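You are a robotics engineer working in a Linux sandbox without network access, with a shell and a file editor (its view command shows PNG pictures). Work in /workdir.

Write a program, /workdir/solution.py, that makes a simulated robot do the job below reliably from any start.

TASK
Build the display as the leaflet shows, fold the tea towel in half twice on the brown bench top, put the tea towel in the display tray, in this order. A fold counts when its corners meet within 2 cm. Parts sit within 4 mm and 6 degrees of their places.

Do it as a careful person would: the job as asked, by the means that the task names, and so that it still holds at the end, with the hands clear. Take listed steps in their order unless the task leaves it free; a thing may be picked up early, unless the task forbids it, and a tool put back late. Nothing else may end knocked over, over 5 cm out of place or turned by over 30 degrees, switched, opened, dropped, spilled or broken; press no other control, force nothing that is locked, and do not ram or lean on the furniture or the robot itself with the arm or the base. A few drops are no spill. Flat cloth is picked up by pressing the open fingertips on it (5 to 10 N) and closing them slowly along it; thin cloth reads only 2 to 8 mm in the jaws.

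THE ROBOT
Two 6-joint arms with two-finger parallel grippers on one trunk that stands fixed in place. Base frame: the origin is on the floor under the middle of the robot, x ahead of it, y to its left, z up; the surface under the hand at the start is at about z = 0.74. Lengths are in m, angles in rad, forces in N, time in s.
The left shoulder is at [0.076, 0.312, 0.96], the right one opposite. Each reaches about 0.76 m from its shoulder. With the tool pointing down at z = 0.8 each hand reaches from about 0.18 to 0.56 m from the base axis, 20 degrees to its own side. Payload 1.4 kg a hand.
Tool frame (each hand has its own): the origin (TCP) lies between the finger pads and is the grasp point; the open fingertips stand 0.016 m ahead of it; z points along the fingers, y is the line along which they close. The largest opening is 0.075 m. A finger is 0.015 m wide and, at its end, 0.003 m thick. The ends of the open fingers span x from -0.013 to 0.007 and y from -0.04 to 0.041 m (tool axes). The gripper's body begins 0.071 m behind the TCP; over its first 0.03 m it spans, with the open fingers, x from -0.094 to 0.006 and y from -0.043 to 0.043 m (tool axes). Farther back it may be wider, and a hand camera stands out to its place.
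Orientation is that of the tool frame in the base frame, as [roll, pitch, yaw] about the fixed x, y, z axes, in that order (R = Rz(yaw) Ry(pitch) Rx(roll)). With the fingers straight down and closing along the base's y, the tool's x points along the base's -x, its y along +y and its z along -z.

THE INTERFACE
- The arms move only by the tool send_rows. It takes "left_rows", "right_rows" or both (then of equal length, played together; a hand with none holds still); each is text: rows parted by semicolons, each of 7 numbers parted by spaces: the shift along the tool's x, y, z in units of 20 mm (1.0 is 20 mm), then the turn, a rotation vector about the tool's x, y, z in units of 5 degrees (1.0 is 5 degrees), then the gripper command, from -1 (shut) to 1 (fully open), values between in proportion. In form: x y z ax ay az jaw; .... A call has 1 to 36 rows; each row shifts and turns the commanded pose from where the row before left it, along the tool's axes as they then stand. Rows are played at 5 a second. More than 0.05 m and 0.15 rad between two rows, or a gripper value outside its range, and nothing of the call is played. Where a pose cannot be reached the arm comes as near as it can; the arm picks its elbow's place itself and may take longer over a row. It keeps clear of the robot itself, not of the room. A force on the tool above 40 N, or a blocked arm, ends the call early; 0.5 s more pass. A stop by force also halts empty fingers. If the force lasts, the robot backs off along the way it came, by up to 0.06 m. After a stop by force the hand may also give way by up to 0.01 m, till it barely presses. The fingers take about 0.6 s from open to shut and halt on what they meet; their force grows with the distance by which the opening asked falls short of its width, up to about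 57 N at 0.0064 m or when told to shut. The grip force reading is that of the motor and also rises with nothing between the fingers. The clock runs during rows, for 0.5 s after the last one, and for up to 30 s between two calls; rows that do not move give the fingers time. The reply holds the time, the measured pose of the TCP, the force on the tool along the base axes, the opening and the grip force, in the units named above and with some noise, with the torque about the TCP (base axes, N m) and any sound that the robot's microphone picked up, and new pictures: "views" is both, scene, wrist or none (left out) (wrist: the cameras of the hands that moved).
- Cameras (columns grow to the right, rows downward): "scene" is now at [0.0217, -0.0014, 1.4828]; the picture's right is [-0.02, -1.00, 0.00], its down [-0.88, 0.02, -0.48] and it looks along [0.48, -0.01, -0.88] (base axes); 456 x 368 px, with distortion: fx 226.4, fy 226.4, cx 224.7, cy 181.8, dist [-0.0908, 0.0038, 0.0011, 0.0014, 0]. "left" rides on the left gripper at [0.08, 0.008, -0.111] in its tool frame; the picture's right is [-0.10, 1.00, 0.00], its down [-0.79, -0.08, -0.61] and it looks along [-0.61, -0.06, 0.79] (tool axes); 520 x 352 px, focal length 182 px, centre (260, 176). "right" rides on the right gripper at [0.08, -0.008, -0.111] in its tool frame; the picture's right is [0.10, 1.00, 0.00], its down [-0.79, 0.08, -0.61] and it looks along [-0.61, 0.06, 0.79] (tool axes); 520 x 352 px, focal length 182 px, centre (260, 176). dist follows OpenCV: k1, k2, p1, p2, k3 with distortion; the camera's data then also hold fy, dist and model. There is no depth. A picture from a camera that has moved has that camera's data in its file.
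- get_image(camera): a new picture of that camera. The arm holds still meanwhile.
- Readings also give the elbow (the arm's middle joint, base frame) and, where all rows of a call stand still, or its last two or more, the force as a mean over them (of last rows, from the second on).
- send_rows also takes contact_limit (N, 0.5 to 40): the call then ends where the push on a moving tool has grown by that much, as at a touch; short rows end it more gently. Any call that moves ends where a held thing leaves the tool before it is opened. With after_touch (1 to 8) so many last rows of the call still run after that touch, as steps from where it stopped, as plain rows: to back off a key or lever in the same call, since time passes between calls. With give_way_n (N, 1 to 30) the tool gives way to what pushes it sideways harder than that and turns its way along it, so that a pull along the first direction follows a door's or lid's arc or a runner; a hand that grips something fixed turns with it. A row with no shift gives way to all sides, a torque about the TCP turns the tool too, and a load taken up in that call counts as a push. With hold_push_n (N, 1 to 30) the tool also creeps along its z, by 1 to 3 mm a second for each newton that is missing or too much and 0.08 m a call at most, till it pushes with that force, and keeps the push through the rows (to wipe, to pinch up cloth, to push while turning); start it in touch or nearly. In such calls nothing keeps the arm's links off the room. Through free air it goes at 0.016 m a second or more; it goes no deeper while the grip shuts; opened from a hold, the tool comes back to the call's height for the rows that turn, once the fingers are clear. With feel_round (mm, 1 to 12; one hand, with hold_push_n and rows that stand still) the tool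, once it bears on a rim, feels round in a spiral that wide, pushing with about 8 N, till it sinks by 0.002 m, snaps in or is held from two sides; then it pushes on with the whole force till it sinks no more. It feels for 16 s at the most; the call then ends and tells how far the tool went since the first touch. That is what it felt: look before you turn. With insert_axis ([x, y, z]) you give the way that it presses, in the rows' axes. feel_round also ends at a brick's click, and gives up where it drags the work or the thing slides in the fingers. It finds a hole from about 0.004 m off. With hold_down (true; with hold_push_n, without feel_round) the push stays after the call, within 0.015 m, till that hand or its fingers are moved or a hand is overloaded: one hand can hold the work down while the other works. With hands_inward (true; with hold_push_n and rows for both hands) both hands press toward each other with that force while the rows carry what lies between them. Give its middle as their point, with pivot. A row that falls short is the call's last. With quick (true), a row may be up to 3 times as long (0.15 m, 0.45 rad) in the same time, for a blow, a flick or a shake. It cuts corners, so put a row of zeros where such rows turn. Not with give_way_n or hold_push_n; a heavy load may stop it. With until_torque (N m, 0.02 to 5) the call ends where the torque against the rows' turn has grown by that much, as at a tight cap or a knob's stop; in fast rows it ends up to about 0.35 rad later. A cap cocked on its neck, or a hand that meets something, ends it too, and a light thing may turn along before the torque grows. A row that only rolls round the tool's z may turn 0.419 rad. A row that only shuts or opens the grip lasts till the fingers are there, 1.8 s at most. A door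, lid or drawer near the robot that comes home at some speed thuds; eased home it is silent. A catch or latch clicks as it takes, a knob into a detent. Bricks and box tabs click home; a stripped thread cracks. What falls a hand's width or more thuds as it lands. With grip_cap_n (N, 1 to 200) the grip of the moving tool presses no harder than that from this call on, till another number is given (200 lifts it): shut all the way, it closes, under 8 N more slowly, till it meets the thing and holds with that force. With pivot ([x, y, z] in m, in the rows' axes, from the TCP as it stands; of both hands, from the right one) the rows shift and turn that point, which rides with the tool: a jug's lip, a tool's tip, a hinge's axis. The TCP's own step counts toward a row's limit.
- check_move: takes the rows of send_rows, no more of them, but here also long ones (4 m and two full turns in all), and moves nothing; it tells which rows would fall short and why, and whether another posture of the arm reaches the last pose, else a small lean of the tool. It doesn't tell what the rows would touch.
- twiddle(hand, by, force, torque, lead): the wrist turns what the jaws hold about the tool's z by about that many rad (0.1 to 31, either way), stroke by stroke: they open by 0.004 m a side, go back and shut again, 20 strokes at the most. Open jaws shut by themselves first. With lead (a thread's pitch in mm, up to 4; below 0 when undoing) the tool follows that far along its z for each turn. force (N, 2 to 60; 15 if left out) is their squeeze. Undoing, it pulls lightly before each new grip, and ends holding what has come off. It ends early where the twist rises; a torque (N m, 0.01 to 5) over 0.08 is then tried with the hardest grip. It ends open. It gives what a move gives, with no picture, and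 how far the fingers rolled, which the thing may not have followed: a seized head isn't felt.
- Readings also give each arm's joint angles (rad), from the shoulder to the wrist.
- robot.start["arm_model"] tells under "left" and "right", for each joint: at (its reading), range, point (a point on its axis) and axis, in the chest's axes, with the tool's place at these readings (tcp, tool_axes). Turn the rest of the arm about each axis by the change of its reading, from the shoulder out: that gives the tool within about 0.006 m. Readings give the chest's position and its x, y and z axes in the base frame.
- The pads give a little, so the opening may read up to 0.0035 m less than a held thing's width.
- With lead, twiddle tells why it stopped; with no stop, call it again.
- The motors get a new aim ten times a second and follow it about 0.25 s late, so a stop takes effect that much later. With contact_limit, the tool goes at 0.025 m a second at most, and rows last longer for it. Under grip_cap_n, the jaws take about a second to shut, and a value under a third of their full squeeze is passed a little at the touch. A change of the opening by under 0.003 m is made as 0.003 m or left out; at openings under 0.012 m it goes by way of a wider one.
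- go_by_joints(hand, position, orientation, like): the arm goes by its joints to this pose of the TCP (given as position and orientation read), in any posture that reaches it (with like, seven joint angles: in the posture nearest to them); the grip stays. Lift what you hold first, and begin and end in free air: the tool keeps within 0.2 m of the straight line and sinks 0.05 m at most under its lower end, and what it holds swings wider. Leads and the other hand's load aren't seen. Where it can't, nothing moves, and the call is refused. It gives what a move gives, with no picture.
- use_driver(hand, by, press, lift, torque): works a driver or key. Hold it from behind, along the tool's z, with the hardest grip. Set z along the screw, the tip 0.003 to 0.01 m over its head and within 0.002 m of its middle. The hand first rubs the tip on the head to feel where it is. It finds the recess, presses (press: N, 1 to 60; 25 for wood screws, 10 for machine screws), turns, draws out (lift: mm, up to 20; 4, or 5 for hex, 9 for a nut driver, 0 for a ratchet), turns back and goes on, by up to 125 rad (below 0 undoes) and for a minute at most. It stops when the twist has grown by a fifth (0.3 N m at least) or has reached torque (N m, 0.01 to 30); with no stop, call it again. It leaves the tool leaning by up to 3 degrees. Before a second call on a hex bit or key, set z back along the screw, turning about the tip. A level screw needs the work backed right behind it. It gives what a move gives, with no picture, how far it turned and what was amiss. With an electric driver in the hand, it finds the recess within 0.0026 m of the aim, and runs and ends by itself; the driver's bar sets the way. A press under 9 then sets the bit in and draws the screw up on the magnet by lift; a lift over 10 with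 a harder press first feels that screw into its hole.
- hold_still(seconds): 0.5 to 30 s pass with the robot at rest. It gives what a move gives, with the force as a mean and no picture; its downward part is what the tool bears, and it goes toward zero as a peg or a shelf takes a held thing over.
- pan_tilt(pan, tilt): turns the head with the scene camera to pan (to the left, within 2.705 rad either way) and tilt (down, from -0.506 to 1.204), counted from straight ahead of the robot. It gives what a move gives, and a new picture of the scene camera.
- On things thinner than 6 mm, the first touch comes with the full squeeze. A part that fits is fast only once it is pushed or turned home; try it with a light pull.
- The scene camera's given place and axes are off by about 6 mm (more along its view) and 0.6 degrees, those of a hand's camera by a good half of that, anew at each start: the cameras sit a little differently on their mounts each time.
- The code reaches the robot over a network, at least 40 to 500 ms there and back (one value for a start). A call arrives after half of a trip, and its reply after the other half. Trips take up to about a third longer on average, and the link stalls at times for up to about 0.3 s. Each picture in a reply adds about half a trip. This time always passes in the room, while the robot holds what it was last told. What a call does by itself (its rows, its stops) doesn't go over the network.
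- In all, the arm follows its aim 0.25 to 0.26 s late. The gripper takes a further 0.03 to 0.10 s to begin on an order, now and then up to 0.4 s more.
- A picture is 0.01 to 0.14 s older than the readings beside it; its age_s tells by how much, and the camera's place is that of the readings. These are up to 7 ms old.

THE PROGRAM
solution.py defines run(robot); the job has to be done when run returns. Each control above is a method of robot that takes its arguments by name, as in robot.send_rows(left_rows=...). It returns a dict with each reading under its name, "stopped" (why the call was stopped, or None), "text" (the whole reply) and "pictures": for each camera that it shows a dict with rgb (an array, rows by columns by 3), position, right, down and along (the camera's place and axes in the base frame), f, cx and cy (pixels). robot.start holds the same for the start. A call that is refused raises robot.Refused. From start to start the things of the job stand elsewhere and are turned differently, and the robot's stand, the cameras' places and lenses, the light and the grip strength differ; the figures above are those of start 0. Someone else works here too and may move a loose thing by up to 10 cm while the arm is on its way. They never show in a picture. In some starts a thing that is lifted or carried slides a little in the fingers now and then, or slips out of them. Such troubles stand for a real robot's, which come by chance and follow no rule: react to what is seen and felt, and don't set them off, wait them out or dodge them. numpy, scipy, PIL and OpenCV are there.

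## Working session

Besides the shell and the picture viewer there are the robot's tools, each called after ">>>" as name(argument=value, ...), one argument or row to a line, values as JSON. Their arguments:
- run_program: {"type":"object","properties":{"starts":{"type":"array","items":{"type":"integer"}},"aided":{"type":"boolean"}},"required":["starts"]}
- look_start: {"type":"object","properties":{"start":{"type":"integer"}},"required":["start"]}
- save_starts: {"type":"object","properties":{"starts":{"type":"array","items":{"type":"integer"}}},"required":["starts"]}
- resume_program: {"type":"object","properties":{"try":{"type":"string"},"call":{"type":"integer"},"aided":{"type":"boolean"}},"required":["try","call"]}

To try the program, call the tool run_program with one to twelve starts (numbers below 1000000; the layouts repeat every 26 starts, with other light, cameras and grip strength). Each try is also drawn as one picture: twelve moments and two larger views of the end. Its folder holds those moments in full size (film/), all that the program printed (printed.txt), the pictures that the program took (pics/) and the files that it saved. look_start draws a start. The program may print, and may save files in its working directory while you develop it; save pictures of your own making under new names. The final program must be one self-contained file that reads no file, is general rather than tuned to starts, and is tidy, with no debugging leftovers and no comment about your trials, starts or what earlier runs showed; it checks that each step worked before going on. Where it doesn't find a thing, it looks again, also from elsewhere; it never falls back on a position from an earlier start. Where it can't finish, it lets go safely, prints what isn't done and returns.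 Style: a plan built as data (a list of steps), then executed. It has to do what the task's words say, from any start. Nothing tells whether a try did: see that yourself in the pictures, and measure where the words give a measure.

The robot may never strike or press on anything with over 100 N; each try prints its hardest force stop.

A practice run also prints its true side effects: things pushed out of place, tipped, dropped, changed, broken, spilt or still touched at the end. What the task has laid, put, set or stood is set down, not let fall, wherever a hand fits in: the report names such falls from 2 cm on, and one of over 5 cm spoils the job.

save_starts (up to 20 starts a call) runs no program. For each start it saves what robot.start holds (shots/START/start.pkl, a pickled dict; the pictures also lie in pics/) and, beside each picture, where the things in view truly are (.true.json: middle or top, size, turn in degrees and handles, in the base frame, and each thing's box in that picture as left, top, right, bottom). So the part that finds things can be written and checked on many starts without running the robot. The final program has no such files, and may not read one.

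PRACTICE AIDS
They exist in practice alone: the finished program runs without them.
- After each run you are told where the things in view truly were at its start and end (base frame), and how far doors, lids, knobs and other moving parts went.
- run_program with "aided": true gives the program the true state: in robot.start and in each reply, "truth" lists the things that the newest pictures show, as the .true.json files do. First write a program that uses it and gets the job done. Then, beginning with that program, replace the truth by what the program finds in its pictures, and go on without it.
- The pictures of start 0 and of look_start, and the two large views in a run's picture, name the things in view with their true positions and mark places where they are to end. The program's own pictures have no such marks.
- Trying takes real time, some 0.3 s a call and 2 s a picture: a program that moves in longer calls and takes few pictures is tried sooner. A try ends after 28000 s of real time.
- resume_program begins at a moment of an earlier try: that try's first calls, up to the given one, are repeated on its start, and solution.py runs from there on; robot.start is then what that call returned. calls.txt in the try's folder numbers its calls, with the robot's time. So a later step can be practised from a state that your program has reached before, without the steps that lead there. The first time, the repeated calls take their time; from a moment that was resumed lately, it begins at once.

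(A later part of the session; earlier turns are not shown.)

```bash
cd /workdir && ls && wc -l src/*.py exp/*.py && cat src/o_towel.py
```

```text
cal1.pkl
cal2.pkl
dry.py
dt.sh
ed.py
exp
fit1.pkl
fit2.pkl
fit3_0.pkl
fit3_9.pkl
kin0.py
leaflets.pkl
lib.py
mk.py
mont.py
old
ov.py
pics
plot.py
runs
shots
show.py
sl.py
solution.py
src
start0
t1.py
t10.py
t11.py
t12.py
t13.py
t14.py
t15.py
t16.py
t17.py
t18.py
t19.py
t19b.py
t2.py
t20.py
t21.py
t22.py
t23.py
t24.py
t25.py
t26.py
t27.py
t28.py
t29.py
t3.py
t30.py
t31.py
t32.py
t33.py
t34.py
t35.py
t36.py
t37.py
t38.py
t39.py
t4.py
t40.py
t41.py
t42.py
t43.py
t44.py
t45.py
t46.py
t47.py
t48.py
t49.py
t5.py
t50.py
t51.py
t52.py
t53.py
t54.py
t55.py
t56.py
t57.py
t58.py
t59.py
t6.py
t60.py
t61.py
t62.py
t63.py
t64.py
t65.py
t7.py
t8.py
t9.py
v
zoom.py
   137 src/a_kin.py
   109 src/c_solid.py
   110 src/d_view.py
   125 src/e_belief.py
    89 src/f_shapes.py
   113 src/g_match.py
   215 src/h_rig.py
   299 src/i_world.py
   146 src/j_moves.py
   111 src/k_survey.py
    57 src/l_grasps.py
   136 src/m_hands.py
   281 src/n_display.py
   341 src/o_towel.py
    34 src/z_main.py
   102 exp/cal.py
    17 exp/cal3.py
    57 exp/cloth1.py
    19 exp/dev.py
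    48 exp/dev2.py
    12 exp/e1.py
    21 exp/e2.py
    35 exp/e3.py
    26 exp/e4.py
    28 exp/e5.py
    30 exp/e6.py
    16 exp/e7.py
    28 exp/e8.py
    97 exp/harness.py
    12 exp/ins.py
    16 exp/ins2.py
    21 exp/ins3.py
    13 exp/ins4.py
    15 exp/ins5.py
    26 exp/ins6.py
     9 exp/stiff.py
    66 exp/under.py
  3017 total


TIPS = np.array([0, 0, 0.017])
PAR = dict(opening=0.052, force=8.0, lean=0.6, sweep=0.05, inset=0.014, off=0.014, drag=5.0, pull=0.002, carry=0.06, loose=0.005, spine=0.02,
           force2=8.0, opening2=0.052, pace=0.005, clear=0.04, swing=0.6, spot=(0.11, 0.11), spot2=(0.11, 0.06), pull2=0.002, tilt=0.45,
           stack=0.003, roll=0.2, force3=12.0, stroke=0.03, light=3.0, lean3=0.0, swing3=0.3, sweep3=0.04, release=0.035, loose3=0.005,
           pull3=0.002, guided=0.025, dodge=0.3, skew=0.0)
TILTS = (0, -0.2, 0.15, -0.4, 0.3, 0.45, 0.58, 0.68, 0.75)


def touch_pose(along, heading, tilt):
    """A tool pose with the fingertips on the y axis of a frame on the bench."""
    return pose([0, along, 0.001 + 0.005 * abs(np.sin(tilt))], tool_axes(heading, tilt)) @ pose(-TIPS)


def footprint(T, size, height=0.01):
    return [(box(*size, 0, height), T)]


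class Lay:
    """Lifting the towel along a line and laying it down behind that. The line's frame has its y along it and its x
    toward the robot; `head` is how much cloth lies on that side of the shut jaws once it is laid, `tail` how much
    on the other. For each end of the line, `insets` tells how far inside the towel the fingertips stand, and
    `tilts` how they are best tilted."""

    def __init__(self, towel, turn, goal):
        self.turn, self.goal = turn, goal
        self.across, self.width = np.abs(turn[:2, :2] @ towel.size)
        self.crease = towel.T @ pose(R=turn)

    @property
    def ends(self):
        return {end: (self.width / 2 - inset - 0.004, self.tilts[end]) for end, inset in self.insets.items()}

    @property
    def result(self):
        return Outline(self.goal @ pose([self.head - self.depth / 2, 0, 0], rz(-np.pi / 2)), (self.width, self.depth))

    def jaws_at(self, width):
        return self.crease

    def tool(self, S, G):
        return S @ G

    def legs(self):
        tail, swing, start = self.tail, ry(self.swing), self.jaws_at(self.guided)
        run = tail + self.sweep
        stops = [(start, 0.008), (shifted(start, UP * 0.03), 0.014), (self.crease @ pose(UP * (tail + self.clear), swing), 0.02),
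                 (self.goal @ pose([-run, 0, tail + self.clear], swing), 0.012),
                 (self.goal @ pose([0.02 - run, 0, tail + 0.012], swing), 0.012),
                 (self.goal @ pose([0.055 - tail, 0, tail - 0.03], swing), 0.012),
                 (self.goal @ pose([-0.03, 0, 0.05], swing), 0.012),
                 (self.goal @ pose([0, 0, 0.004 + 0.02 * self.lean], ry(self.lean)), 0)]
        return [line(A, B, stride, 0.08) for (A, stride), (B, _) in zip(stops, stops[1:])]

    def frames(self):
        return [self.jaws_at(self.opening)] + [S for leg in self.legs() for S in leg[::-3][::-1]]


class Fold(Lay):
    """Lifting the towel along its middle. Once it is doubled, its lower ply is caught by the margin that shows at
    the loose side."""

    def __init__(self, towel, goal, lean, doubled):
        super().__init__(towel, min((rz(0), rz(np.pi)), key=lambda turn: (towel.T[:3, :3] @ turn)[0, 0]), goal)
        self.loose = -doubled
        self.insets = {end: {0: PAR["inset"], 1: PAR["loose"], -1: PAR["spine"]}[end * self.loose] for end in (1, -1)}
        self.tilts = {end: PAR["tilt"] * (end == self.loose) for end in (1, -1)}
        self.opening, self.force, self.pull = [PAR[key + "2" * doubled] for key in ("opening", "force", "pull")]
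        self.depth, self.head, self.tail = self.across / 2, 0.0, (self.across - self.opening) / 2
        self.lean, self.swing, self.sweep, self.clear, self.release = lean, PAR["swing"], PAR["sweep"], PAR["clear"], 0.024
        self.guided, self.skew = self.opening, PAR["skew"] * doubled

    @property
    def ground(self):
        """The part of the bench that the cloth passes over as it is laid."""
        return footprint(self.goal @ pose([-(self.depth + self.sweep - 0.02) / 2, 0, 0]), (self.depth + self.sweep, self.width), 0.15)

    def mark(self, world, view, y):
        """How far along x the towel's middle line, along which a stripe has its edge, lies from the crease at y."""
        seen = world.stripe(view, self.crease @ pose([0, y, 0]))
        stripe = world.stripes[0] * self.turn[0, 0] * STRIPE / 2
        return None if seen is None else (seen - stripe + CHECK / 2) % CHECK - CHECK / 2 - self.skew * (y + self.width / 2)


class Stow(Lay):
    """Lifting the folded towel by its last crease, to lay it with its middle at a place."""

    def __init__(self, towel, place, lean, inset):
        self.opening, self.force, self.pull, self.loose = PAR["carry"], PAR["force3"], PAR["pull3"], -1
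        self.depth, self.head = towel.size[1], self.opening - PAR["off"]
        super().__init__(towel, rz(np.pi / 2), place @ pose([self.depth / 2 - self.head, 0, 0]))
        self.crease, self.tail = self.crease @ pose([self.depth / 2 + PAR["off"], 0, 0]), self.depth - self.head
        self.insets, self.tilts = {-1: PAR["loose3"], 1: inset}, {-1: 0.45, 1: 0.0}
        self.lean, self.swing, self.sweep, self.clear, self.release = lean, lean, PAR["sweep3"], 0.05, PAR["release"]
        self.guided = PAR["guided"]

    def tool(self, S, G):
        """On the way to the tray, the right hand tilts its camera away from the display."""
        share = np.clip((S - self.crease)[1, 3] / (self.goal - self.crease)[1, 3] * 1.4 - 0.2, 0, 1) * (G[1, 3] > 0)
        return S @ G @ pose(TIPS, ry(PAR["dodge"] * share)) @ pose(-TIPS)

    def jaws_at(self, width):
        """One finger stands still on the bench while the other one draws the plies against it."""
        roll = np.arcsin(PAR["stack"] / max(width, PAR["stack"] / np.sin(PAR["roll"])))
        return self.crease @ pose(R=ry(roll)) @ pose([-width / 2, 0, 0])

    def mark(self, world, view, y):
        """How far along x the towel's side lies from where it was thought to be at y."""
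        edge = world.cloth_edge(view, self.crease @ pose([0, y, 0.002], rz(-np.pi / 2)), 0.03, -PAR["off"])
        return None if len(edge) < 5 else np.median(apply(inv(self.crease), edge)[:, 0]) + PAR["off"]


class Folder(Builder):
    """Folds the towel by lifting it along its middle and laying it down to one side."""

    folds = 0

    def view_towel(self):
        for side in SIDE:
            self.park(side)
        view = self.world.picture("scene")
        if not self.world.find_towel(view):
            raise Trouble("the towel is not to be seen")
        if not self.folds:
            self.world.read_stripes(view)

    def touches(self, frames, ends, headings, width, tool=np.matmul):
        """How both hands best follow these frames: their poses there. `ends` gives, for each end of y, how far out
        the fingertips go and the best tilt."""
        way, choices = np.sign(frames[0][1, 1] + frames[-1][1, 1]), []
        tall = [s for thing in self.world.things if thing is not self.world.tray for s in thing.solids] + BEAM
        for side, s in SIDE.items():
            arm, rated, (out, best) = self.arm[side], [], ends[-s * way]
            for G, tilt in [(touch_pose(-s * way * out, s * way * heading, tilt), tilt) for heading in headings for tilt in TILTS]:
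                poses = [shifted(frames[0] @ G, UP * 0.05), drawn_back(tool(frames[-1], G), 0.05)] + [tool(S, G) for S in frames]
                if all(arm.ease(T) > 0.08 * self.care for T in poses):
                    rated.append((min(0.3, *map(arm.ease, poses)) - (0.4 + 2 * best) * abs(tilt - best), G, poses))
            choices.append(rated)

        @cache
        def clear(k, j):
            side, poses = list(SIDE)[k], choices[k][j][2]
            return all(self.fits(side, T, tall, 0.02, 0, width=width)
                       and self.fits(side, T, self.world.tray.solids + BENCH, 0.004, 0, width=width / 3) for T in poses)

        for (i, left), (j, right) in sorted(product(*map(enumerate, choices)), key=lambda pair: -pair[0][1][0] - pair[1][1][0]):
            arms = ([arm.solids(arm.solve(T), width) for arm, T in zip(self.arm.values(), pair)] for pair in zip(left[2], right[2]))
            if all(clearance(*pair) > 0.012 + 0.012 * self.care for pair in arms) and clear(0, i) and clear(1, j):
                return {"left": left[1], "right": right[1]}
        return None

    def best_of(self, options, what):
        """The first of the options, in order of cost, for which a way is found."""
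        options = sorted(options, key=lambda option: option[0])
        for self.care in (1.0, 0.4):
            for _, plan, *arguments in options:
                found = plan(*arguments)
                if found:
                    return (*arguments, found)
        raise Trouble(f"no way to {what}")

    def others(self, *left_out):
        return [s for thing in self.world.things if thing not in left_out for s in thing.solids]

    def plan_lay(self, lay):
        if lay.head or clearance(lay.ground, self.others()) > 0.02 * self.care:
            return self.touches(lay.frames(), lay.ends, [np.pi / 2], lay.opening, lay.tool)

    def hover(self, frame, touches, width):
        self.rig.set_jaws({side: width for side in touches})
        for side, G in touches.items():
            self.go(side, shifted(frame @ G, UP * 0.05))

    def edge_miss(self, view, lay, G, height=0.002):
        """How far along the crease the fingertips at G have to go to stand rightly inside the towel's edge."""
        end = np.sign(G[1, 3])
        frame, out = lay.crease @ pose([-lay.head, 0, height], rz(np.pi * (end < 0))), end * apply(G, FINGERTIP * (1, 0, 1))[1]
        x, y, _ = apply(inv(frame), self.world.cloth_edge(view, frame, 0.055, out + lay.insets[end])).T
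        if len(x) < 10:
            return 0.0
        return end * (np.polyval(np.polyfit(x, y, 2), np.array([-0.5, 0.5]) * (lay.opening - lay.head)).min() - lay.insets[end] - out)

    def aim_pinch(self, lay, touches):
        """Moves the crease onto what the hands' cameras show of the towel, and the hands to its ends."""
        views = {side: self.world.picture(side) for side in SIDE}
        ys = [apply(G, TIPS)[1] * 0.85 for G in touches.values()]
        marks = [lay.mark(self.world, views[side], y) for side, y in zip(touches, ys)]
        self.note(marks)
        if None not in marks:
            slope, shift = np.polyfit(ys, marks, 1)
            lay.crease = lay.crease @ pose([shift, 0, 0], rz(-slope))
        for side, G in touches.items():
            touches[side] = shifted(G, Y_AXIS * self.edge_miss(views[side], lay, G))

    def find_margin(self, lay, touches):
        """Presses the fingertips on the towel, and sets those at its loose side anew till they stand on the margin."""
        frame, side = lay.jaws_at(lay.opening), "left"
        for _ in range(3):
            self.bear_down({side: [frame @ G] * 3 for side, G in touches.items()}, lay.force)
            G = inv(frame) @ self.arm[side].tool
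            miss = self.edge_miss(self.world.picture(side), lay, G, apply(G, FINGERTIP * (1, 0, 1))[2] - 0.001)
            self.note(miss)
            if abs(miss) < 0.0025:
                return
            self.rig.follow({side: [shifted(frame @ touches[side], UP * z) for z in (0.004, 0.012)]}, free=False)
            touches[side] = shifted(touches[side], Y_AXIS * miss)
            self.come_down({side: frame @ touches[side]})

    def come_down(self, poses):
        above = {side: shifted(T, UP * 0.015) for side, T in poses.items()}
        self.rig.follow({side: line(self.arm[side].tool, T, 0.012) for side, T in above.items()})
        self.rig.settle(above, 0.001, 3)
        self.rig.follow({side: [shifted(T, UP * z) for z in (0.01, 0.006, 0.003)] for side, T in poses.items()}, free=False)

    def bear_down(self, paths, force, **options):
        return self.rig.track({side: [self.arm[side].pressing(T, apply(T, TIPS), -UP * force * min(1, (k + 1) / 3))
                                      for k, T in enumerate(poses)] for side, poses in paths.items()}, free=False, **options)

    def lift_off(self, sides=SIDE, **options):
        self.rig.follow({side: line(self.arm[side].tool, drawn_back(self.arm[side].tool, 0.06), 0.01) for side in sides},
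                        free=False, **options)

    def pinch(self, lay, touches):
        """Presses the open fingertips on the towel and shuts them slowly."""
        widths = np.r_[[lay.opening] * 3, np.linspace(lay.opening, lay.guided, 1 + int((lay.opening - lay.guided) / PAR["pace"]))]
        self.bear_down({side: [lay.jaws_at(width) @ G for width in widths] for side, G in touches.items()},
                       lay.force, jaws={side: [jaw_for(width) for width in widths] for side in touches})
        self.rig.set_jaws({side: 0.0 for side in touches}, int(lay.guided / PAR["pace"]), 2)
        self.note("shut")
        if self.rig.stopped or min(arm.width for arm in self.arm.values()) < 0.001:
            self.rig.set_jaws({side: lay.opening for side in touches}, 6)
            self.lift_off(touches)
            raise Trouble("the fingers have not caught the towel")

    def lay(self, lay, touches):
        self.hover(lay.jaws_at(lay.opening), touches, lay.opening)
        self.lay_now = lay
        self.aim_pinch(lay, touches)
        self.come_down({side: lay.jaws_at(lay.opening) @ G for side, G in touches.items()})
        if lay.loose:
            self.find_margin(lay, touches)
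        self.note("down")
        self.pinch(lay, touches)
        grips = {side: shifted(G, Y_AXIS * lay.pull * np.sign(G[1, 3])) for side, G in touches.items()}
        for k, leg in enumerate(lay.legs()):
            self.rig.follow({side: [lay.tool(S, G) for S in leg] for side, G in grips.items()}, free=False)
            self.note(k)
        self.rig.set_jaws({side: lay.release for side in touches}, 4)
        self.note("open")
        self.lift_off(touches, jaws={side: np.linspace(self.arm[side].jaw, 1, 8) for side in touches})
        self.world.towel, self.folds = lay.result, self.folds + 1
        self.world.stripes = self.world.stripes @ lay.turn[:2, :2] @ rz(-np.pi / 2)[:2, :2]

    def note(self, tag):
        pass

    def fold(self, y):
        """Doubles the towel across the side that points more nearly away from the robot, and lays it about y."""
        self.view_towel()
        towel, near = self.world.towel, max(0.27, self.world.front + 0.03)
        options = [(dx + 2 * abs(dy) + 0.1 * abs(yaw) - lean, self.plan_lay,
                    Fold(towel, pose([near + dx, y + dy, BENCH_Z], rz(np.pi + yaw)), lean, self.folds))
                   for dx, dy, yaw, lean in product((0, 0.03, 0.06, 0.1), (0, -0.04, 0.04, -0.08, 0.08), (0, -0.25, 0.25), (PAR["lean"], 0.3))]
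        self.lay(*self.best_of(options, "fold the towel"))

    def plan_turn(self, goal, spot):
        towel, across = self.world.towel, pose(R=rz(heading_of(spot) - np.pi / 2))
        outlines = [thing.corners for thing in self.world.things if thing.known and not thing.parent]
        path = slide_path(towel.T, goal, Outline(pose(), towel.size).corners, outlines, 0.015 * self.care)
        if all(T[0, 3] - abs(T[0, :2] @ spot) > self.world.front + 0.02 for T in path):
            touches = self.touches([T @ across for T in path[:1] + path[::-4][::-1]], dict.fromkeys((1, -1), (np.hypot(*spot), 0.0)),
                                   np.radians(np.arange(0, 360, 45)), 0.0)
            return touches and (path, {side: across @ G for side, G in touches.items()})

    def turn_towel(self):
        """Slides the towel round under the fingertips, so that both hands can reach the ends of its next crease.
        The end of the flat towel that bulges more goes to the near side, from where it comes to lie underneath;
        the loose side of the doubled towel goes to the left."""
        self.view_towel()
        towel, front = self.world.towel, self.world.front
        options, (a, b) = [], PAR[("spot", "spot2")[self.folds]]
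        way = 180 * (self.folds or towel.bulge(0) > towel.bulge(2))
        for yaw, x, y in product((-18, 0, 18), max(0.33, front + towel.size[0] / 2 - 0.08) + np.arange(6) * 0.025,
                                 np.arange(-2, 3) * 0.04):
            goal = pose([x, y, BENCH_Z], rz(np.radians(way + yaw)))
            overhang = max(0, front - Outline(goal, towel.size).corners[:, 0].min())
            half = blend(towel.T, goal, 0.5)
            spot = max(((a, b), (-a, b)), key=lambda spot: abs(half[1, :2] @ spot))
            options.append((2 * overhang + gap(towel.T, goal) @ np.array([0.5, 0.05]) + 0.001 * abs(yaw) + 2 * abs(y) + 4 * max(0, x - 0.43),
                            self.plan_turn, goal, spot))
        path, touches = self.best_of(options, "turn the towel")[-1]
        self.stroke({side: [T @ G for T in path] for side, G in touches.items()}, PAR["drag"])
        self.world.towel = Outline(path[-1], towel.size)

    def stroke(self, paths, force):
        """Draws the fingertips along the cloth."""
        self.hover(pose(), {side: poses[0] for side, poses in paths.items()}, 0.0)
        self.come_down({side: poses[0] for side, poses in paths.items()})
        self.bear_down({side: poses[:1] * 2 + poses + poses[-1:] for side, poses in paths.items()}, force)
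        self.lift_off()

    def smooth_towel(self):
        """Strokes the towel outward across the diagonal along which turning it may have raised a ridge."""
        self.view_towel()
        towel = self.world.towel
        options = [(-a, self.plan_turn, towel.T, (a, 0.09)) for a in (0.12, 0.09, 0.06)]
        touches = self.best_of(options, "smooth the towel")[-1][1]
        self.stroke({side: [towel.T @ shifted(G, unit(apply(G, TIPS) * (1, 1, 0)) * out) for out in np.linspace(0, PAR["stroke"], 7)]
                     for side, G in touches.items()}, PAR["light"])

    def stows(self, T):
        """Ways to lay the towel into the tray at T, short of the rail."""
        return [(inset + 0.1 * abs(lean - 0.6), self.plan_lay, Stow(self.world.towel, T @ pose([0.014, -0.026, 0.005]), lean, inset))
                for inset, lean in product((0.025, 0.04), (0.6, 0.45))]

    def plan_tray(self, T):
        tray, towel = self.world.tray, self.world.towel
        before, tray.local = tray.local, T
        display = [s for thing in self.world.things if tray in (thing, thing.parent) for s in thing.solids]
        standing = [s for thing in (self.world.leaflet, self.world.block) for s in thing.solids]
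        found = clearance(display, standing + footprint(towel.T, towel.size)) > 0.012 and self.plan_lay(self.stows(T)[0][2])
        tray.local = before
        return found

    def fetch_tray(self):
        """Brings the tray beside the folded towel, with the display at its farther end."""
        self.view_towel()
        edge, near = self.world.towel.corners[:, 1].min(), max(0.38, self.world.front + 0.09)
        options = [(abs(dx - 0.04) + abs(yaw) / 4, self.plan_tray,
                    pose([near + dx, edge - 0.187 - 0.12 * abs(yaw), BENCH_Z], rz(yaw + np.pi)))
                   for dx, yaw in product((0, 0.02, 0.04, 0.06), (-0.2, 0, 0.2))]
        self.move_tray(self.best_of(options, "set the tray beside the towel")[0])

    def stow_towel(self):
        self.view_towel()
        self.locate(self.world.tray)
        self.lay(*self.best_of(self.stows(self.world.tray.T), "lay the towel in the tray"))

    def waiting_place(self):
        return pose([max(0.36, self.world.front + 0.18), self.world.towel.corners[:, 1].min() - 0.27, BENCH_Z], rz(-np.pi / 2))
```

```bash
cd /workdir && cat exp/cloth1.py exp/harness.py src/z_main.py mk.py; cat src/h_rig.py
```

```text
def towel_truth():
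    t=[t for t in DEV['spy'].truth if t['name']=='tea towel']
    return (np.array(t[0]['own_corners']),t[0]) if t else (None,None)
def report(job,tag):
    for s in SIDE: job.park(s)
    v=job.world.picture('scene')
    C,t=towel_truth();o=job.world.towel
    d=lambda a,b:'%d,%d'%tuple((C[a]-C[b])[:2]*1000)
    worst=max(np.linalg.norm(C[a]-C[b]) for a,b in (((0,3),(1,2)) if tag in ('F1','R') else product(range(4),range(4))))
    k=np.argsort(C[:,2]) if tag=='F2' else 0
    print(' ',DEV['spy'].n,tag,'W%d'%(worst*1000),d(0,3),d(1,2),*([d(0,1),d(3,2)] if tag!='F1' else []),'t%d'%(t['top_z']*1000-740),t['lies_open'],*([''.join(map(str,k))] if tag=='F2' else []))
    if tag=='S':
        y=[t for t in DEV['spy'].truth if t['name']=='display tray' and 'top' in t][0]
        P=(np.array(t['corners'])-y['top'])@rz(np.radians(y['yaw']));print('  in tray',(1000*(np.array([.1115,.144])-np.abs(P[:,:2]).max(0))).round())
    return worst
def note(job,tag):
    if isinstance(tag,list): return print(' a',*['-' if m is None else '%.0f'%(m*1000) for m in tag],end='')
    if isinstance(tag,float): return print(' m%.0f'%(tag*1000),end='')
    if tag in (2,): print(' w',*['%.1f'%(a.width*1000) for a in job.arm.values()],end='')
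    if job.folds in PAR.get('watch',()) and tag in ('down','shut',2,4,6,'open'):
        for h in SIDE:
            job.world.picture(h);DEV['extra']=None;DEV['notes'].append((job.folds,tag,job.lay_now.crease,job.lay_now.goal))
Job.note=note
def experiment(job):
    n=int(re.findall(r'start(\d+)',os.getcwd())[0]);V=CONFIG.get('par',[{}]);V=V[(int(re.findall(r'runs/(\d+)',os.getcwd())[0]) if CONFIG.get('resume') else n//26)%len(V)];PAR.update(V);print(V)
    try: towel_steps(job)
    finally: look_away(job)
def look_away(job):
    job.rig.robot.pan_tilt(pan=2.6,tilt=-0.5)
def towel_steps(job):
    plan=make_plan(job)
    for k,(name,f,*a) in enumerate(plan):
        if 4<=k<=9 or k<DEV['step'] or k>PAR.get('last',99): continue
        DEV['step']=k;dev_save()
        for more in range(3):
            try: f(*a);break
            except Trouble as e:
                print(' ',k,e)
                if 'caught' not in str(e): return
        else: return
        tag={12:'F1',14:'F2',16:'S'}.get(k)
        if tag and report(job,tag)>0.06: return
    DEV['step']=len(plan);dev_save()
def slow_pinch(job,lay,touches):
    if not lay.head or not PAR.get('slow'): return _pinch(job,lay,touches)
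    W=lay.opening
    for k,w in enumerate([W,W]+list(np.arange(W-0.008,-0.007,-0.008))):
        w=max(w,0);job.bear_down({s:[lay.jaws_at(w)@G]*3 for s,G in touches.items()},PAR['force3'],jaws={s:[jaw_for(w)]*3 for s in touches})
        print('  w%.0f'%(w*1000),end='')
        for s in touches:
            a=job.arm[s];tips=sorted((apply(inv(lay.crease)@a.tool,TIPS+[0,d*a.width/2,0])*1000).round().astype(int)[[0,2]].tolist() for d in (1,-1))
            print(' | %.0f'%(a.width*1000),*tips,a.force.round().astype(int),end='')
        print()
        if k in (1,4,6):
            for h in SIDE: job.world.picture(h)
    job.note('shut')
_pinch=Job.pinch;Job.pinch=slow_pinch


# ---- development harness ----
import pickle,os,re,glob,traceback
np.set_printoptions(precision=3, suppress=True, linewidth=190)
NAME={'tray':'display tray','post block':'post block','sign':'dark green sign','label':'cream label block','hoop':'little woven hoop','first post':'sign post','second post':'sign post'}
class Spy:
    def __init__(s,robot,n): s.robot,s.n,s.start,s.Refused,s.pending,s.truth,s.t,s.log=robot,n,robot.start,robot.Refused,None,None,0,[]
    def flush(s):
        if s.pending:
            v,n,cam=s.pending;s.pending=None;w=DEV['job'].world
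            s.log.append(dict(n=n,cam=cam,rgb=v.rgb.astype(np.uint8),T=v.T,f=v.f,centre=v.centre,dist=v.dist,truth=s.truth,notes=DEV['notes'],towel=w.towel and w.towel.corners,
                things={t.name:t.T for t in w.things if t.known},tools={h:(a.tool,a.width) for h,a in w.arm.items()},extra=DEV.pop('extra',None)))
            DEV['notes']=[]
    def __getattr__(s,name):
        def call(**k):
            s.flush();r=getattr(s.robot,name)(**k);s.n+=1;s.t=r.get('time_s',s.t);s.truth=r.get('truth',s.truth)
            if r.get('stopped'): print(' [%d %s]'%(s.n,'left' if 'held' in str(r['stopped']) else re.sub(r'stopped in |the force on the tool passed its limit at |\(the readings.*','',str(r['stopped']))[:60]),end='')
            open('texts.txt','a').write('%d %s %s\n'%(s.n,name,' | '.join(l for l in r.get('text','').split('\n') if not re.match(r'(left|right)_(pos|ori|ft|joint|elbow|finger)|chest|head',l))))
            return r
        return call
DEV=dict(notes=[])
def dev_names():
    out={k:v for k,v in globals().items() if isinstance(v,(type,Shape))}
    out['spy']=DEV['spy'];return out
def dev_save():
    names={id(v):k for k,v in dev_names().items()}
    class P(pickle.Pickler):
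        def persistent_id(s,o): return names.get(id(o))
    with open('state_%d.pkl'%DEV['spy'].n,'wb') as f: P(f).dump((DEV['job'],DEV['step']))
def dev_load(path):
    names=dev_names()
    class U(pickle.Unpickler):
        def persistent_load(s,k): return names[k]
    return U(open(path,'rb')).load()
def dev_wrap(cls,name,before=None,after=None):
    f=getattr(cls,name)
    def g(*a,**k):
        if before: before(*a)
        r=f(*a,**k)
        if after: after(r,*a)
        return r
    setattr(cls,name,g)
def dev_err(thing):
    c=[t for t in DEV['spy'].truth or [] if t['name']==NAME.get(thing.name) and 'centre' in t]
    if not c: return ''
    t=min(c,key=lambda t:np.linalg.norm(thing.middle-t['centre']))
    return '%s yaw %.0f tilt %.0f/%s'%(((thing.middle-t['centre'])*1000).round().astype(int),(np.degrees(heading_of(thing.T[:3,0]))-t['yaw']+90)%180-90,np.degrees(np.arccos(min(1,thing.T[2,2]))),t.get('tilt'))
def _pic(v,w,*a): DEV['spy'].pending=(v,DEV['spy'].n,a[0] if isinstance(a[0],str) else 'scene')
dev_wrap(World,'picture',after=_pic);dev_wrap(World,'turn_head',after=_pic)
def _match(r,m,*a): DEV.setdefault('m',[]).append('q%.2f s%.2f n%d'%(m.quality,m.score,m.count))
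dev_wrap(Match,'__init__',after=_match)
def _see(r,w,v,t):
    if r is not None: DEV['notes'].append('%s %s %s u%.0f %s'%(t.name,r,'|'.join(DEV.get('m',[])[-2:]),getattr(w.belief,'surprise',0),dev_err(t)))
    DEV['m']=[]
dev_wrap(World,'see',after=_see)
def _trace(r,w,*a): DEV['extra']=[w.towel.corners]+list(w.towel.seen)
dev_wrap(World,'trace_towel',after=_trace)
def _reach(r,e,T):
    if not DEV.setdefault('at',[]) or np.abs(DEV['at'][-1]-r).max()>1e-6: DEV['at'].append(r)
dev_wrap(Entry,'reached',after=_reach)
def _slide(r,*a):
    if CONFIG.get('verbose',1) or not r: print('  ',DEV['spy'].n,r,' '.join('%.0f,%.0f,%.1f'%tuple(o) for o in DEV['at']))
    DEV['at']=[]
dev_wrap(Job,'slide_in',after=_slide)
def _learn(a):
    d=np.degrees(a.aim-a.q)
    if np.abs(d).max()>3.5 and DEV.get('said',0)<2: print(' [%d %s lead %d]'%(DEV['spy'].n,a.side,np.abs(d).max()),end='');DEV['said']=DEV.get('said',0)+1
dev_wrap(Arm,'learn',before=_learn)
def _act(name):
    def f(job,*a):
        if CONFIG.get('verbose',1): print(' %d %.0fs %s'%(DEV['spy'].n,DEV['spy'].t,name),*[x if isinstance(x,str) else x.name for x in a if isinstance(x,(str,Thing))])
        dev_save()
    return f
for _n in CONFIG.get('acts','pick set_down hand_over insert drag_tray').split(): dev_wrap(Job,_n,before=_act(_n))
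def run(robot):
    res=CONFIG.get('resume');spy=DEV['spy']=Spy(robot,0);t0=time.time()
    if res and robot.start['time_s']>0:
        start=re.findall(r'start(\d+)',os.getcwd())[0];c=[]
        for d in [d for r in res.split() for d in glob.glob('/workdir/runs/%s*_start%s'%(r,start))]:
            at={int(l.split()[0]):float(l.split()[1]) for l in open(d+'/calls.txt') if l[0].isdigit()}
            c+=[(abs(at.get(n,1e9)-robot.start['time_s']),n,f) for f in glob.glob(d+'/state_*.pkl') for n in [int(f.split('_')[-1][:-4])]]
        _,spy.n,f=min(c);job,first=dev_load(f);print('from',f[14:],'%.1f'%_)
    else: job,first=Job(World(spy)),0
    DEV['job']=job;first=CONFIG.get('first',first)
    try:
        if 'experiment' in globals(): DEV['step']=first;return experiment(job)
        plan=make_plan(job)
        for k,step_ in list(enumerate(plan))[first:CONFIG.get('last',99)+1]:
            if k in CONFIG.get('skip',()): continue
            DEV['step']=k;dev_save()
            if CONFIG.get('verbose',1)>1: print('%d %.0fs == %d %s'%(spy.n,spy.t,k,step_[0]))
            if not carry_out(job,step_): break
            DEV['step']=k+1;dev_save()
    except Exception as e: print(spy.n,repr(e),'<',' < '.join('%s:%d'%(f.name,f.lineno) for f in traceback.extract_tb(e.__traceback__)[::-1][:6]))
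    finally:
        spy.flush();pickle.dump(spy.log,open('log.pkl','wb'));print('calls',spy.n,'sim %.0fs real %.0fs'%(spy.t,time.time()-t0))


def make_plan(job):
    world = job.world
    tray, sign = world.tray, world.sign
    holes = [Socket(tray, (x, RAIL_Y, RAIL_Z), POST_DEPTH) for x in (HOLE_X, -HOLE_X)]
    return [
        ("calibrate the hand cameras", job.calibrate_cameras),
        ("find the things", job.survey),
        ("calibrate the left arm", job.calibrate_arm, "left"),
        ("calibrate the right arm", job.calibrate_arm, "right"),
        ("set the tray up for building", lambda: job.move_tray(job.building_place())),
        ("fit the label", job.fit, world.label, Socket(tray, (0, RAIL_Y, RAIL_Z), LABEL_DEPTH)),
        ("fit the first post", job.fit, world.posts[0], holes[0]),
        ("fit the second post", job.fit, world.posts[1], holes[1]),
        ("fit the sign", job.fit, sign, Socket(tray, (0, RAIL_Y, RAIL_Z - POST_DEPTH + 0.11), SIGN_DEPTH)),
        ("fit the hoop", job.fit, world.hoop, Socket(sign, (0, 0, 0.05), HOOP_DEPTH)),
        ("slide the tray aside", lambda: job.move_tray(job.waiting_place())),
        ("turn the towel", lambda: (job.turn_towel(), job.smooth_towel())),
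        ("fold the towel once", job.fold, 0.0),
        ("turn the doubled towel", job.turn_towel),
        ("fold the towel again", job.fold, 0.08),
        ("fetch the tray", job.fetch_tray),
        ("lay the towel in the tray", job.stow_towel),
    ]


Job = Folder


def carry_out(job, entry):
    name, action, *arguments = entry
    action(*arguments)
    return True
import sys,glob
src=''.join(open(f).read() for f in sorted(glob.glob('/workdir/src/*.py')))
if sys.argv[1:]==['final']: out=src
else:
    cfg=eval('dict(%s)'%' '.join(sys.argv[1:]))
    out=src+'\nCONFIG=%r\n'%cfg+open('/workdir/exp/harness.py').read()+(open('/workdir/exp/%s.py'%cfg['exp']).read() if 'exp' in cfg else '')
compile(out,'s','exec');open('/workdir/solution.py','w').write(out)


OPENING = 0.075
DEAD_BAND = np.radians([[-0.53, -1.45, -0.9, -0.9, -0.7, -0.7], [0.5, 1.2, 0.6, 0.7, 0.6, 0.65]])
BACKLASH = np.radians([0.16, 0, 0, 0, 0, 0])
STIFFNESS = np.array([80.0, 80, 80, 15, 10, 10])
SLACK = spread(1.5, 0.35)


class Trouble(Exception):
    """A step did not work out."""


def jaw_for(width):
    return float(np.clip(2 * width / OPENING - 1, -1, 1))


def motor_pose(reply, side):
    return pose(reply[side + "_position"], Rotation.from_euler("xyz", reply[side + "_orientation"]).as_matrix())


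def joint_readings(reply, side):
    """The six joint angles, taken from the tool's pose where that gives them more finely."""
    q = np.delete(np.array(reply[side + "_joint angles"], float), 2)
    finer = ik(side, motor_pose(reply, side))
    return finer if finer is not None and np.abs(finer - q).max() < 0.004 else q


class Arm:
    """One arm: what its motors report, the aim that it was last given, and its calibrated frames."""

    def __init__(self, side, belief, start):
        self.side, self.belief = side, belief
        self.joints = Joints(belief, side, joint_readings(start, side))
        self.hand = Frame(belief, self.joints, pose(), SLACK)
        mount = inv(motor_pose(start, side)) @ stated_pose(start["pictures"][side])
        self.camera = Frame(belief, self.hand, mount, spread(3.0, 0.4))
        self.aim, self.aim_known, self.jaw, self.holding = self.q, True, 1.0, 0.0
        self.band, self.way, self.turned = DEAD_BAND.copy(), np.zeros(6), self.q
        self.read(start)

    @property
    def q(self):
        return self.joints.q

    @property
    def tool(self):
        return self.hand.T

    def read(self, reply):
        """Takes new readings; the farther the arm has gone, the less is known of its slack."""
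        motors = joint_readings(reply, self.side)
        q = self.turned = np.clip(self.turned, motors - BACKLASH, motors + BACKLASH)
        gone = np.linalg.norm(q - self.q)
        if gone > 0.003:
            keep = np.exp(-gone / 0.7)
            self.hand.local = blend(pose(), self.hand.local, keep)
            self.belief.forget(self.hand, SLACK * (1.02 - keep ** 2), keep)
        self.joints.q = q
        self.width = reply[self.side + "_gripper_width"]
        self.force = np.array(reply[self.side + "_contact_force"])

    def solve(self, T):
        """The motor readings at which the tool truly stands at T, or None."""
        q = ik(self.side, inv(self.joints.parent.T) @ T @ inv(self.hand.local))
        return None if q is None else q - self.joints.local

    def need(self, T):
        """The motor readings for a pose, or for one a little nearer where the arm is too short."""
        for nearer in np.arange(0, 0.025, 0.002):
            q = self.solve(shifted(T, unit(arm_base(self.side) - T[:3, 3]) * nearer))
            if q is not None:
                return q
        raise Trouble(f"the {self.side} arm cannot reach {T[:3, 3].round(3)}")

    def pressing(self, T, point, force):
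        """The joint angles to aim at, so that the tool, held up at T by a touch at a point, presses with this force."""
        q, local = self.need(T), apply(inv(T), point)
        levers = np.array([apply(self.tool_at(q + turn), local) - apply(self.tool_at(q), local) for turn in np.eye(6) * 1e-5])
        return q + levers @ force / 1e-5 / STIFFNESS

    def ease(self, T):
        """How far (rad) the arm stays from its limits and from full stretch with the tool at T."""
        q = self.solve(T)
        if q is None:
            return -1.0
        return min((q - Q_LOW).min(), (Q_HIGH - q).min(), 0.5 * (q[2] - FORE_BEND - 0.15))

    def comfort(self, T):
        """Rates a pose: higher away from the limits and with a straighter wrist."""
        ease = self.ease(T)
        return ease if ease < 0 else min(ease, 0.35) - 0.05 * np.abs(self.solve(T)[4:] - (np.pi / 2, 0)).sum()

    def tool_at(self, q):
        return self.joints.parent.T @ fk(self.side, q + self.joints.local) @ self.hand.local

    def solids(self, q, width):
        """The hand's and the links' solids at these joint angles; the upper arm comes last."""
        base = self.joints.parent.T
        return (hand_solids(self.side, self.tool_at(q), width)
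                + [(s, base @ T) for s, T in link_solids(self.side, q + self.joints.local)])

    def aims_for(self, qs):
        """Aims that lead each joint by its friction band, so that the arm itself follows qs."""
        aims, here, self.way = [], self.q, np.zeros(6)
        idle = np.radians(0.12)
        lead = np.clip(self.aim - self.q, self.band[0] + idle, self.band[1] - idle)
        for q in qs:
            going = np.abs(q - here) > np.radians(0.07)
            way = np.where(going, np.sign(q - here), self.way)
            self.way, self.turned = way, np.where(way != self.way, here, self.turned)
            here = np.where(going, q, here)
            aim = here + np.where(self.way == 0, lead, np.where(self.way > 0, self.band[1], self.band[0]))
            aims.append(np.clip(aim, Q_LOW + 0.005, Q_HIGH - 0.005))
        return aims

    def learn(self):
        """After a move through free air, the lead of each joint that was to move shows its band's edge."""
        self.aim_known &= np.abs(self.aim - self.q).max() < np.radians(3.5)
        for edge, way in enumerate((-1, 1)):
            change = np.where(self.way == way, self.aim - self.q - self.band[edge], 0)
            self.band[edge] += change
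            self.band[1 - edge] += 0.4 * change
        self.band = np.clip(self.band, DEAD_BAND - np.radians(0.9), DEAD_BAND + np.radians(0.9))


class Rig:
    """Both arms and the calls that move them."""

    def __init__(self, robot, belief):
        self.robot = robot
        self.arm = {side: Arm(side, belief, robot.start) for side in SIDE}
        self.stopped, self.slipped = None, False

    def take(self, reply):
        for arm in self.arm.values():
            arm.read(reply)
        self.stopped, self.slipped = reply["stopped"], "held thing left" in str(reply["stopped"])
        return reply

    def rows_for(self, aims, jaws):
        """Joint aims and jaw commands, cut into steps that the robot accepts."""
        count = max(len(a) for a in aims.values())
        tracks, rows = {}, {side: [] for side in aims}
        for side, a in aims.items():
            arm = self.arm[side]
            j = list(jaws.get(side, [arm.jaw]))
            tracks[side] = [np.r_[arm.aim, arm.jaw]] + [np.r_[a[min(k, len(a) - 1)], j[min(k, len(j) - 1)]]
                                                        for k in range(count)]
        for k in range(count):
            gaps = [gap(fk(side, t[k]), fk(side, t[k + 1])) for side, t in tracks.items()]
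            parts = 1 + int(max(max(d / 0.042, a / 0.13) for d, a in gaps))
            for side, t in tracks.items():
                rows[side] += list(np.linspace(t[k], t[k + 1], parts + 1)[1:])
        return rows

    def play(self, aims, jaws=None):
        """Sends joint aims, one list per arm. Returns whether all of them were played."""
        rows = self.rows_for(aims, jaws or {})
        for first in range(0, len(rows[next(iter(rows))]), 36):
            text = {}
            for side in rows:
                poses = [fk(side, self.arm[side].aim)] + [fk(side, row) for row in rows[side][first:first + 36]]
                lines = []
                for A, B, row in zip(poses, poses[1:], rows[side][first:]):
                    D = inv(A) @ B
                    numbers = [*(D[:3, 3] / 0.02), *(rotvec(D[:3, :3]) / np.radians(5)), np.clip(row[6], -1, 1)]
                    lines.append(" ".join(f"{v:.5f}" for v in numbers))
                text[side + "_rows"] = "; ".join(lines)
            reply = self.take(self.robot.send_rows(**text))
            for side in rows:
                arm, last = self.arm[side], rows[side][first:first + 36][-1]
                arm.aim, arm.jaw = last[:6], last[6]
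                if self.stopped or f"{side} hand out of reach" in reply["text"]:
                    arm.aim, arm.aim_known = arm.q, arm.aim_known and self.slipped
            if self.stopped:
                return False
        return True

    def resync(self, side):
        """Gives the arm its own place as its aim, after a call that left the aim unknown."""
        arm = self.arm[side]
        q, M = arm.q, fk(side, arm.q)
        angles = Rotation.from_matrix(M[:3, :3]).as_euler("xyz")
        self.take(self.robot.go_by_joints(hand=side, position=M[:3, 3].tolist(), orientation=angles.tolist(),
                                          like=np.insert(q, 2, 0.0).tolist()))
        arm.aim, arm.aim_known, arm.band = q, True, DEAD_BAND.copy()

    def track(self, paths, jaws=None, free=True):
        """Moves the arms through lists of joint angles; `free` says that they touch nothing."""
        aims = {side: self.arm[side].aims_for(qs) for side, qs in paths.items()}
        done = self.play({side: a + a[-1:] for side, a in aims.items()}, jaws)
        if done and free:
            for side in paths:
                self.arm[side].learn()
        return done

    def follow(self, paths, **options):
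        """Moves the tools through lists of poses."""
        return self.track({side: [self.arm[side].need(T) for T in poses] for side, poses in paths.items()}, **options)

    def move(self, side, T, stride=0.02, turn=0.1, **options):
        return self.follow({side: line(self.arm[side].tool, T, stride, turn)}, **options)

    def settle(self, goals, within=0.001, tries=4):
        """Corrects small misses of the tools in free air."""
        for _ in range(tries):
            off = {side: [T] for side, T in goals.items() if np.dot(gap(self.arm[side].tool, T), (1, 0.06)) > within}
            if not off:
                return
            self.follow(off)

    def set_jaws(self, widths, rows=1, rest=3):
        jaws = {s: np.linspace(self.arm[s].jaw, jaw_for(w), rows + 1)[1:] for s, w in widths.items()}
        return self.play({s: [self.arm[s].aim] * (rows + rest) for s in widths}, jaws)
```

```bash
cd /workdir && python3 mk.py "exp='cloth1',verbose=0,acts='',par=[dict(watch=(0,1,2)),dict(skew=0.03,carry=0.048,watch=(0,1,2))]" && ls runs | tail -15
```

```text
041_start5
042_start5
043_start5
044_start104
044_start106
044_start109
044_start112
044_start116
044_start123
044_start131
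044_start134
044_start137
044_start139
044_start144
044_start150
```

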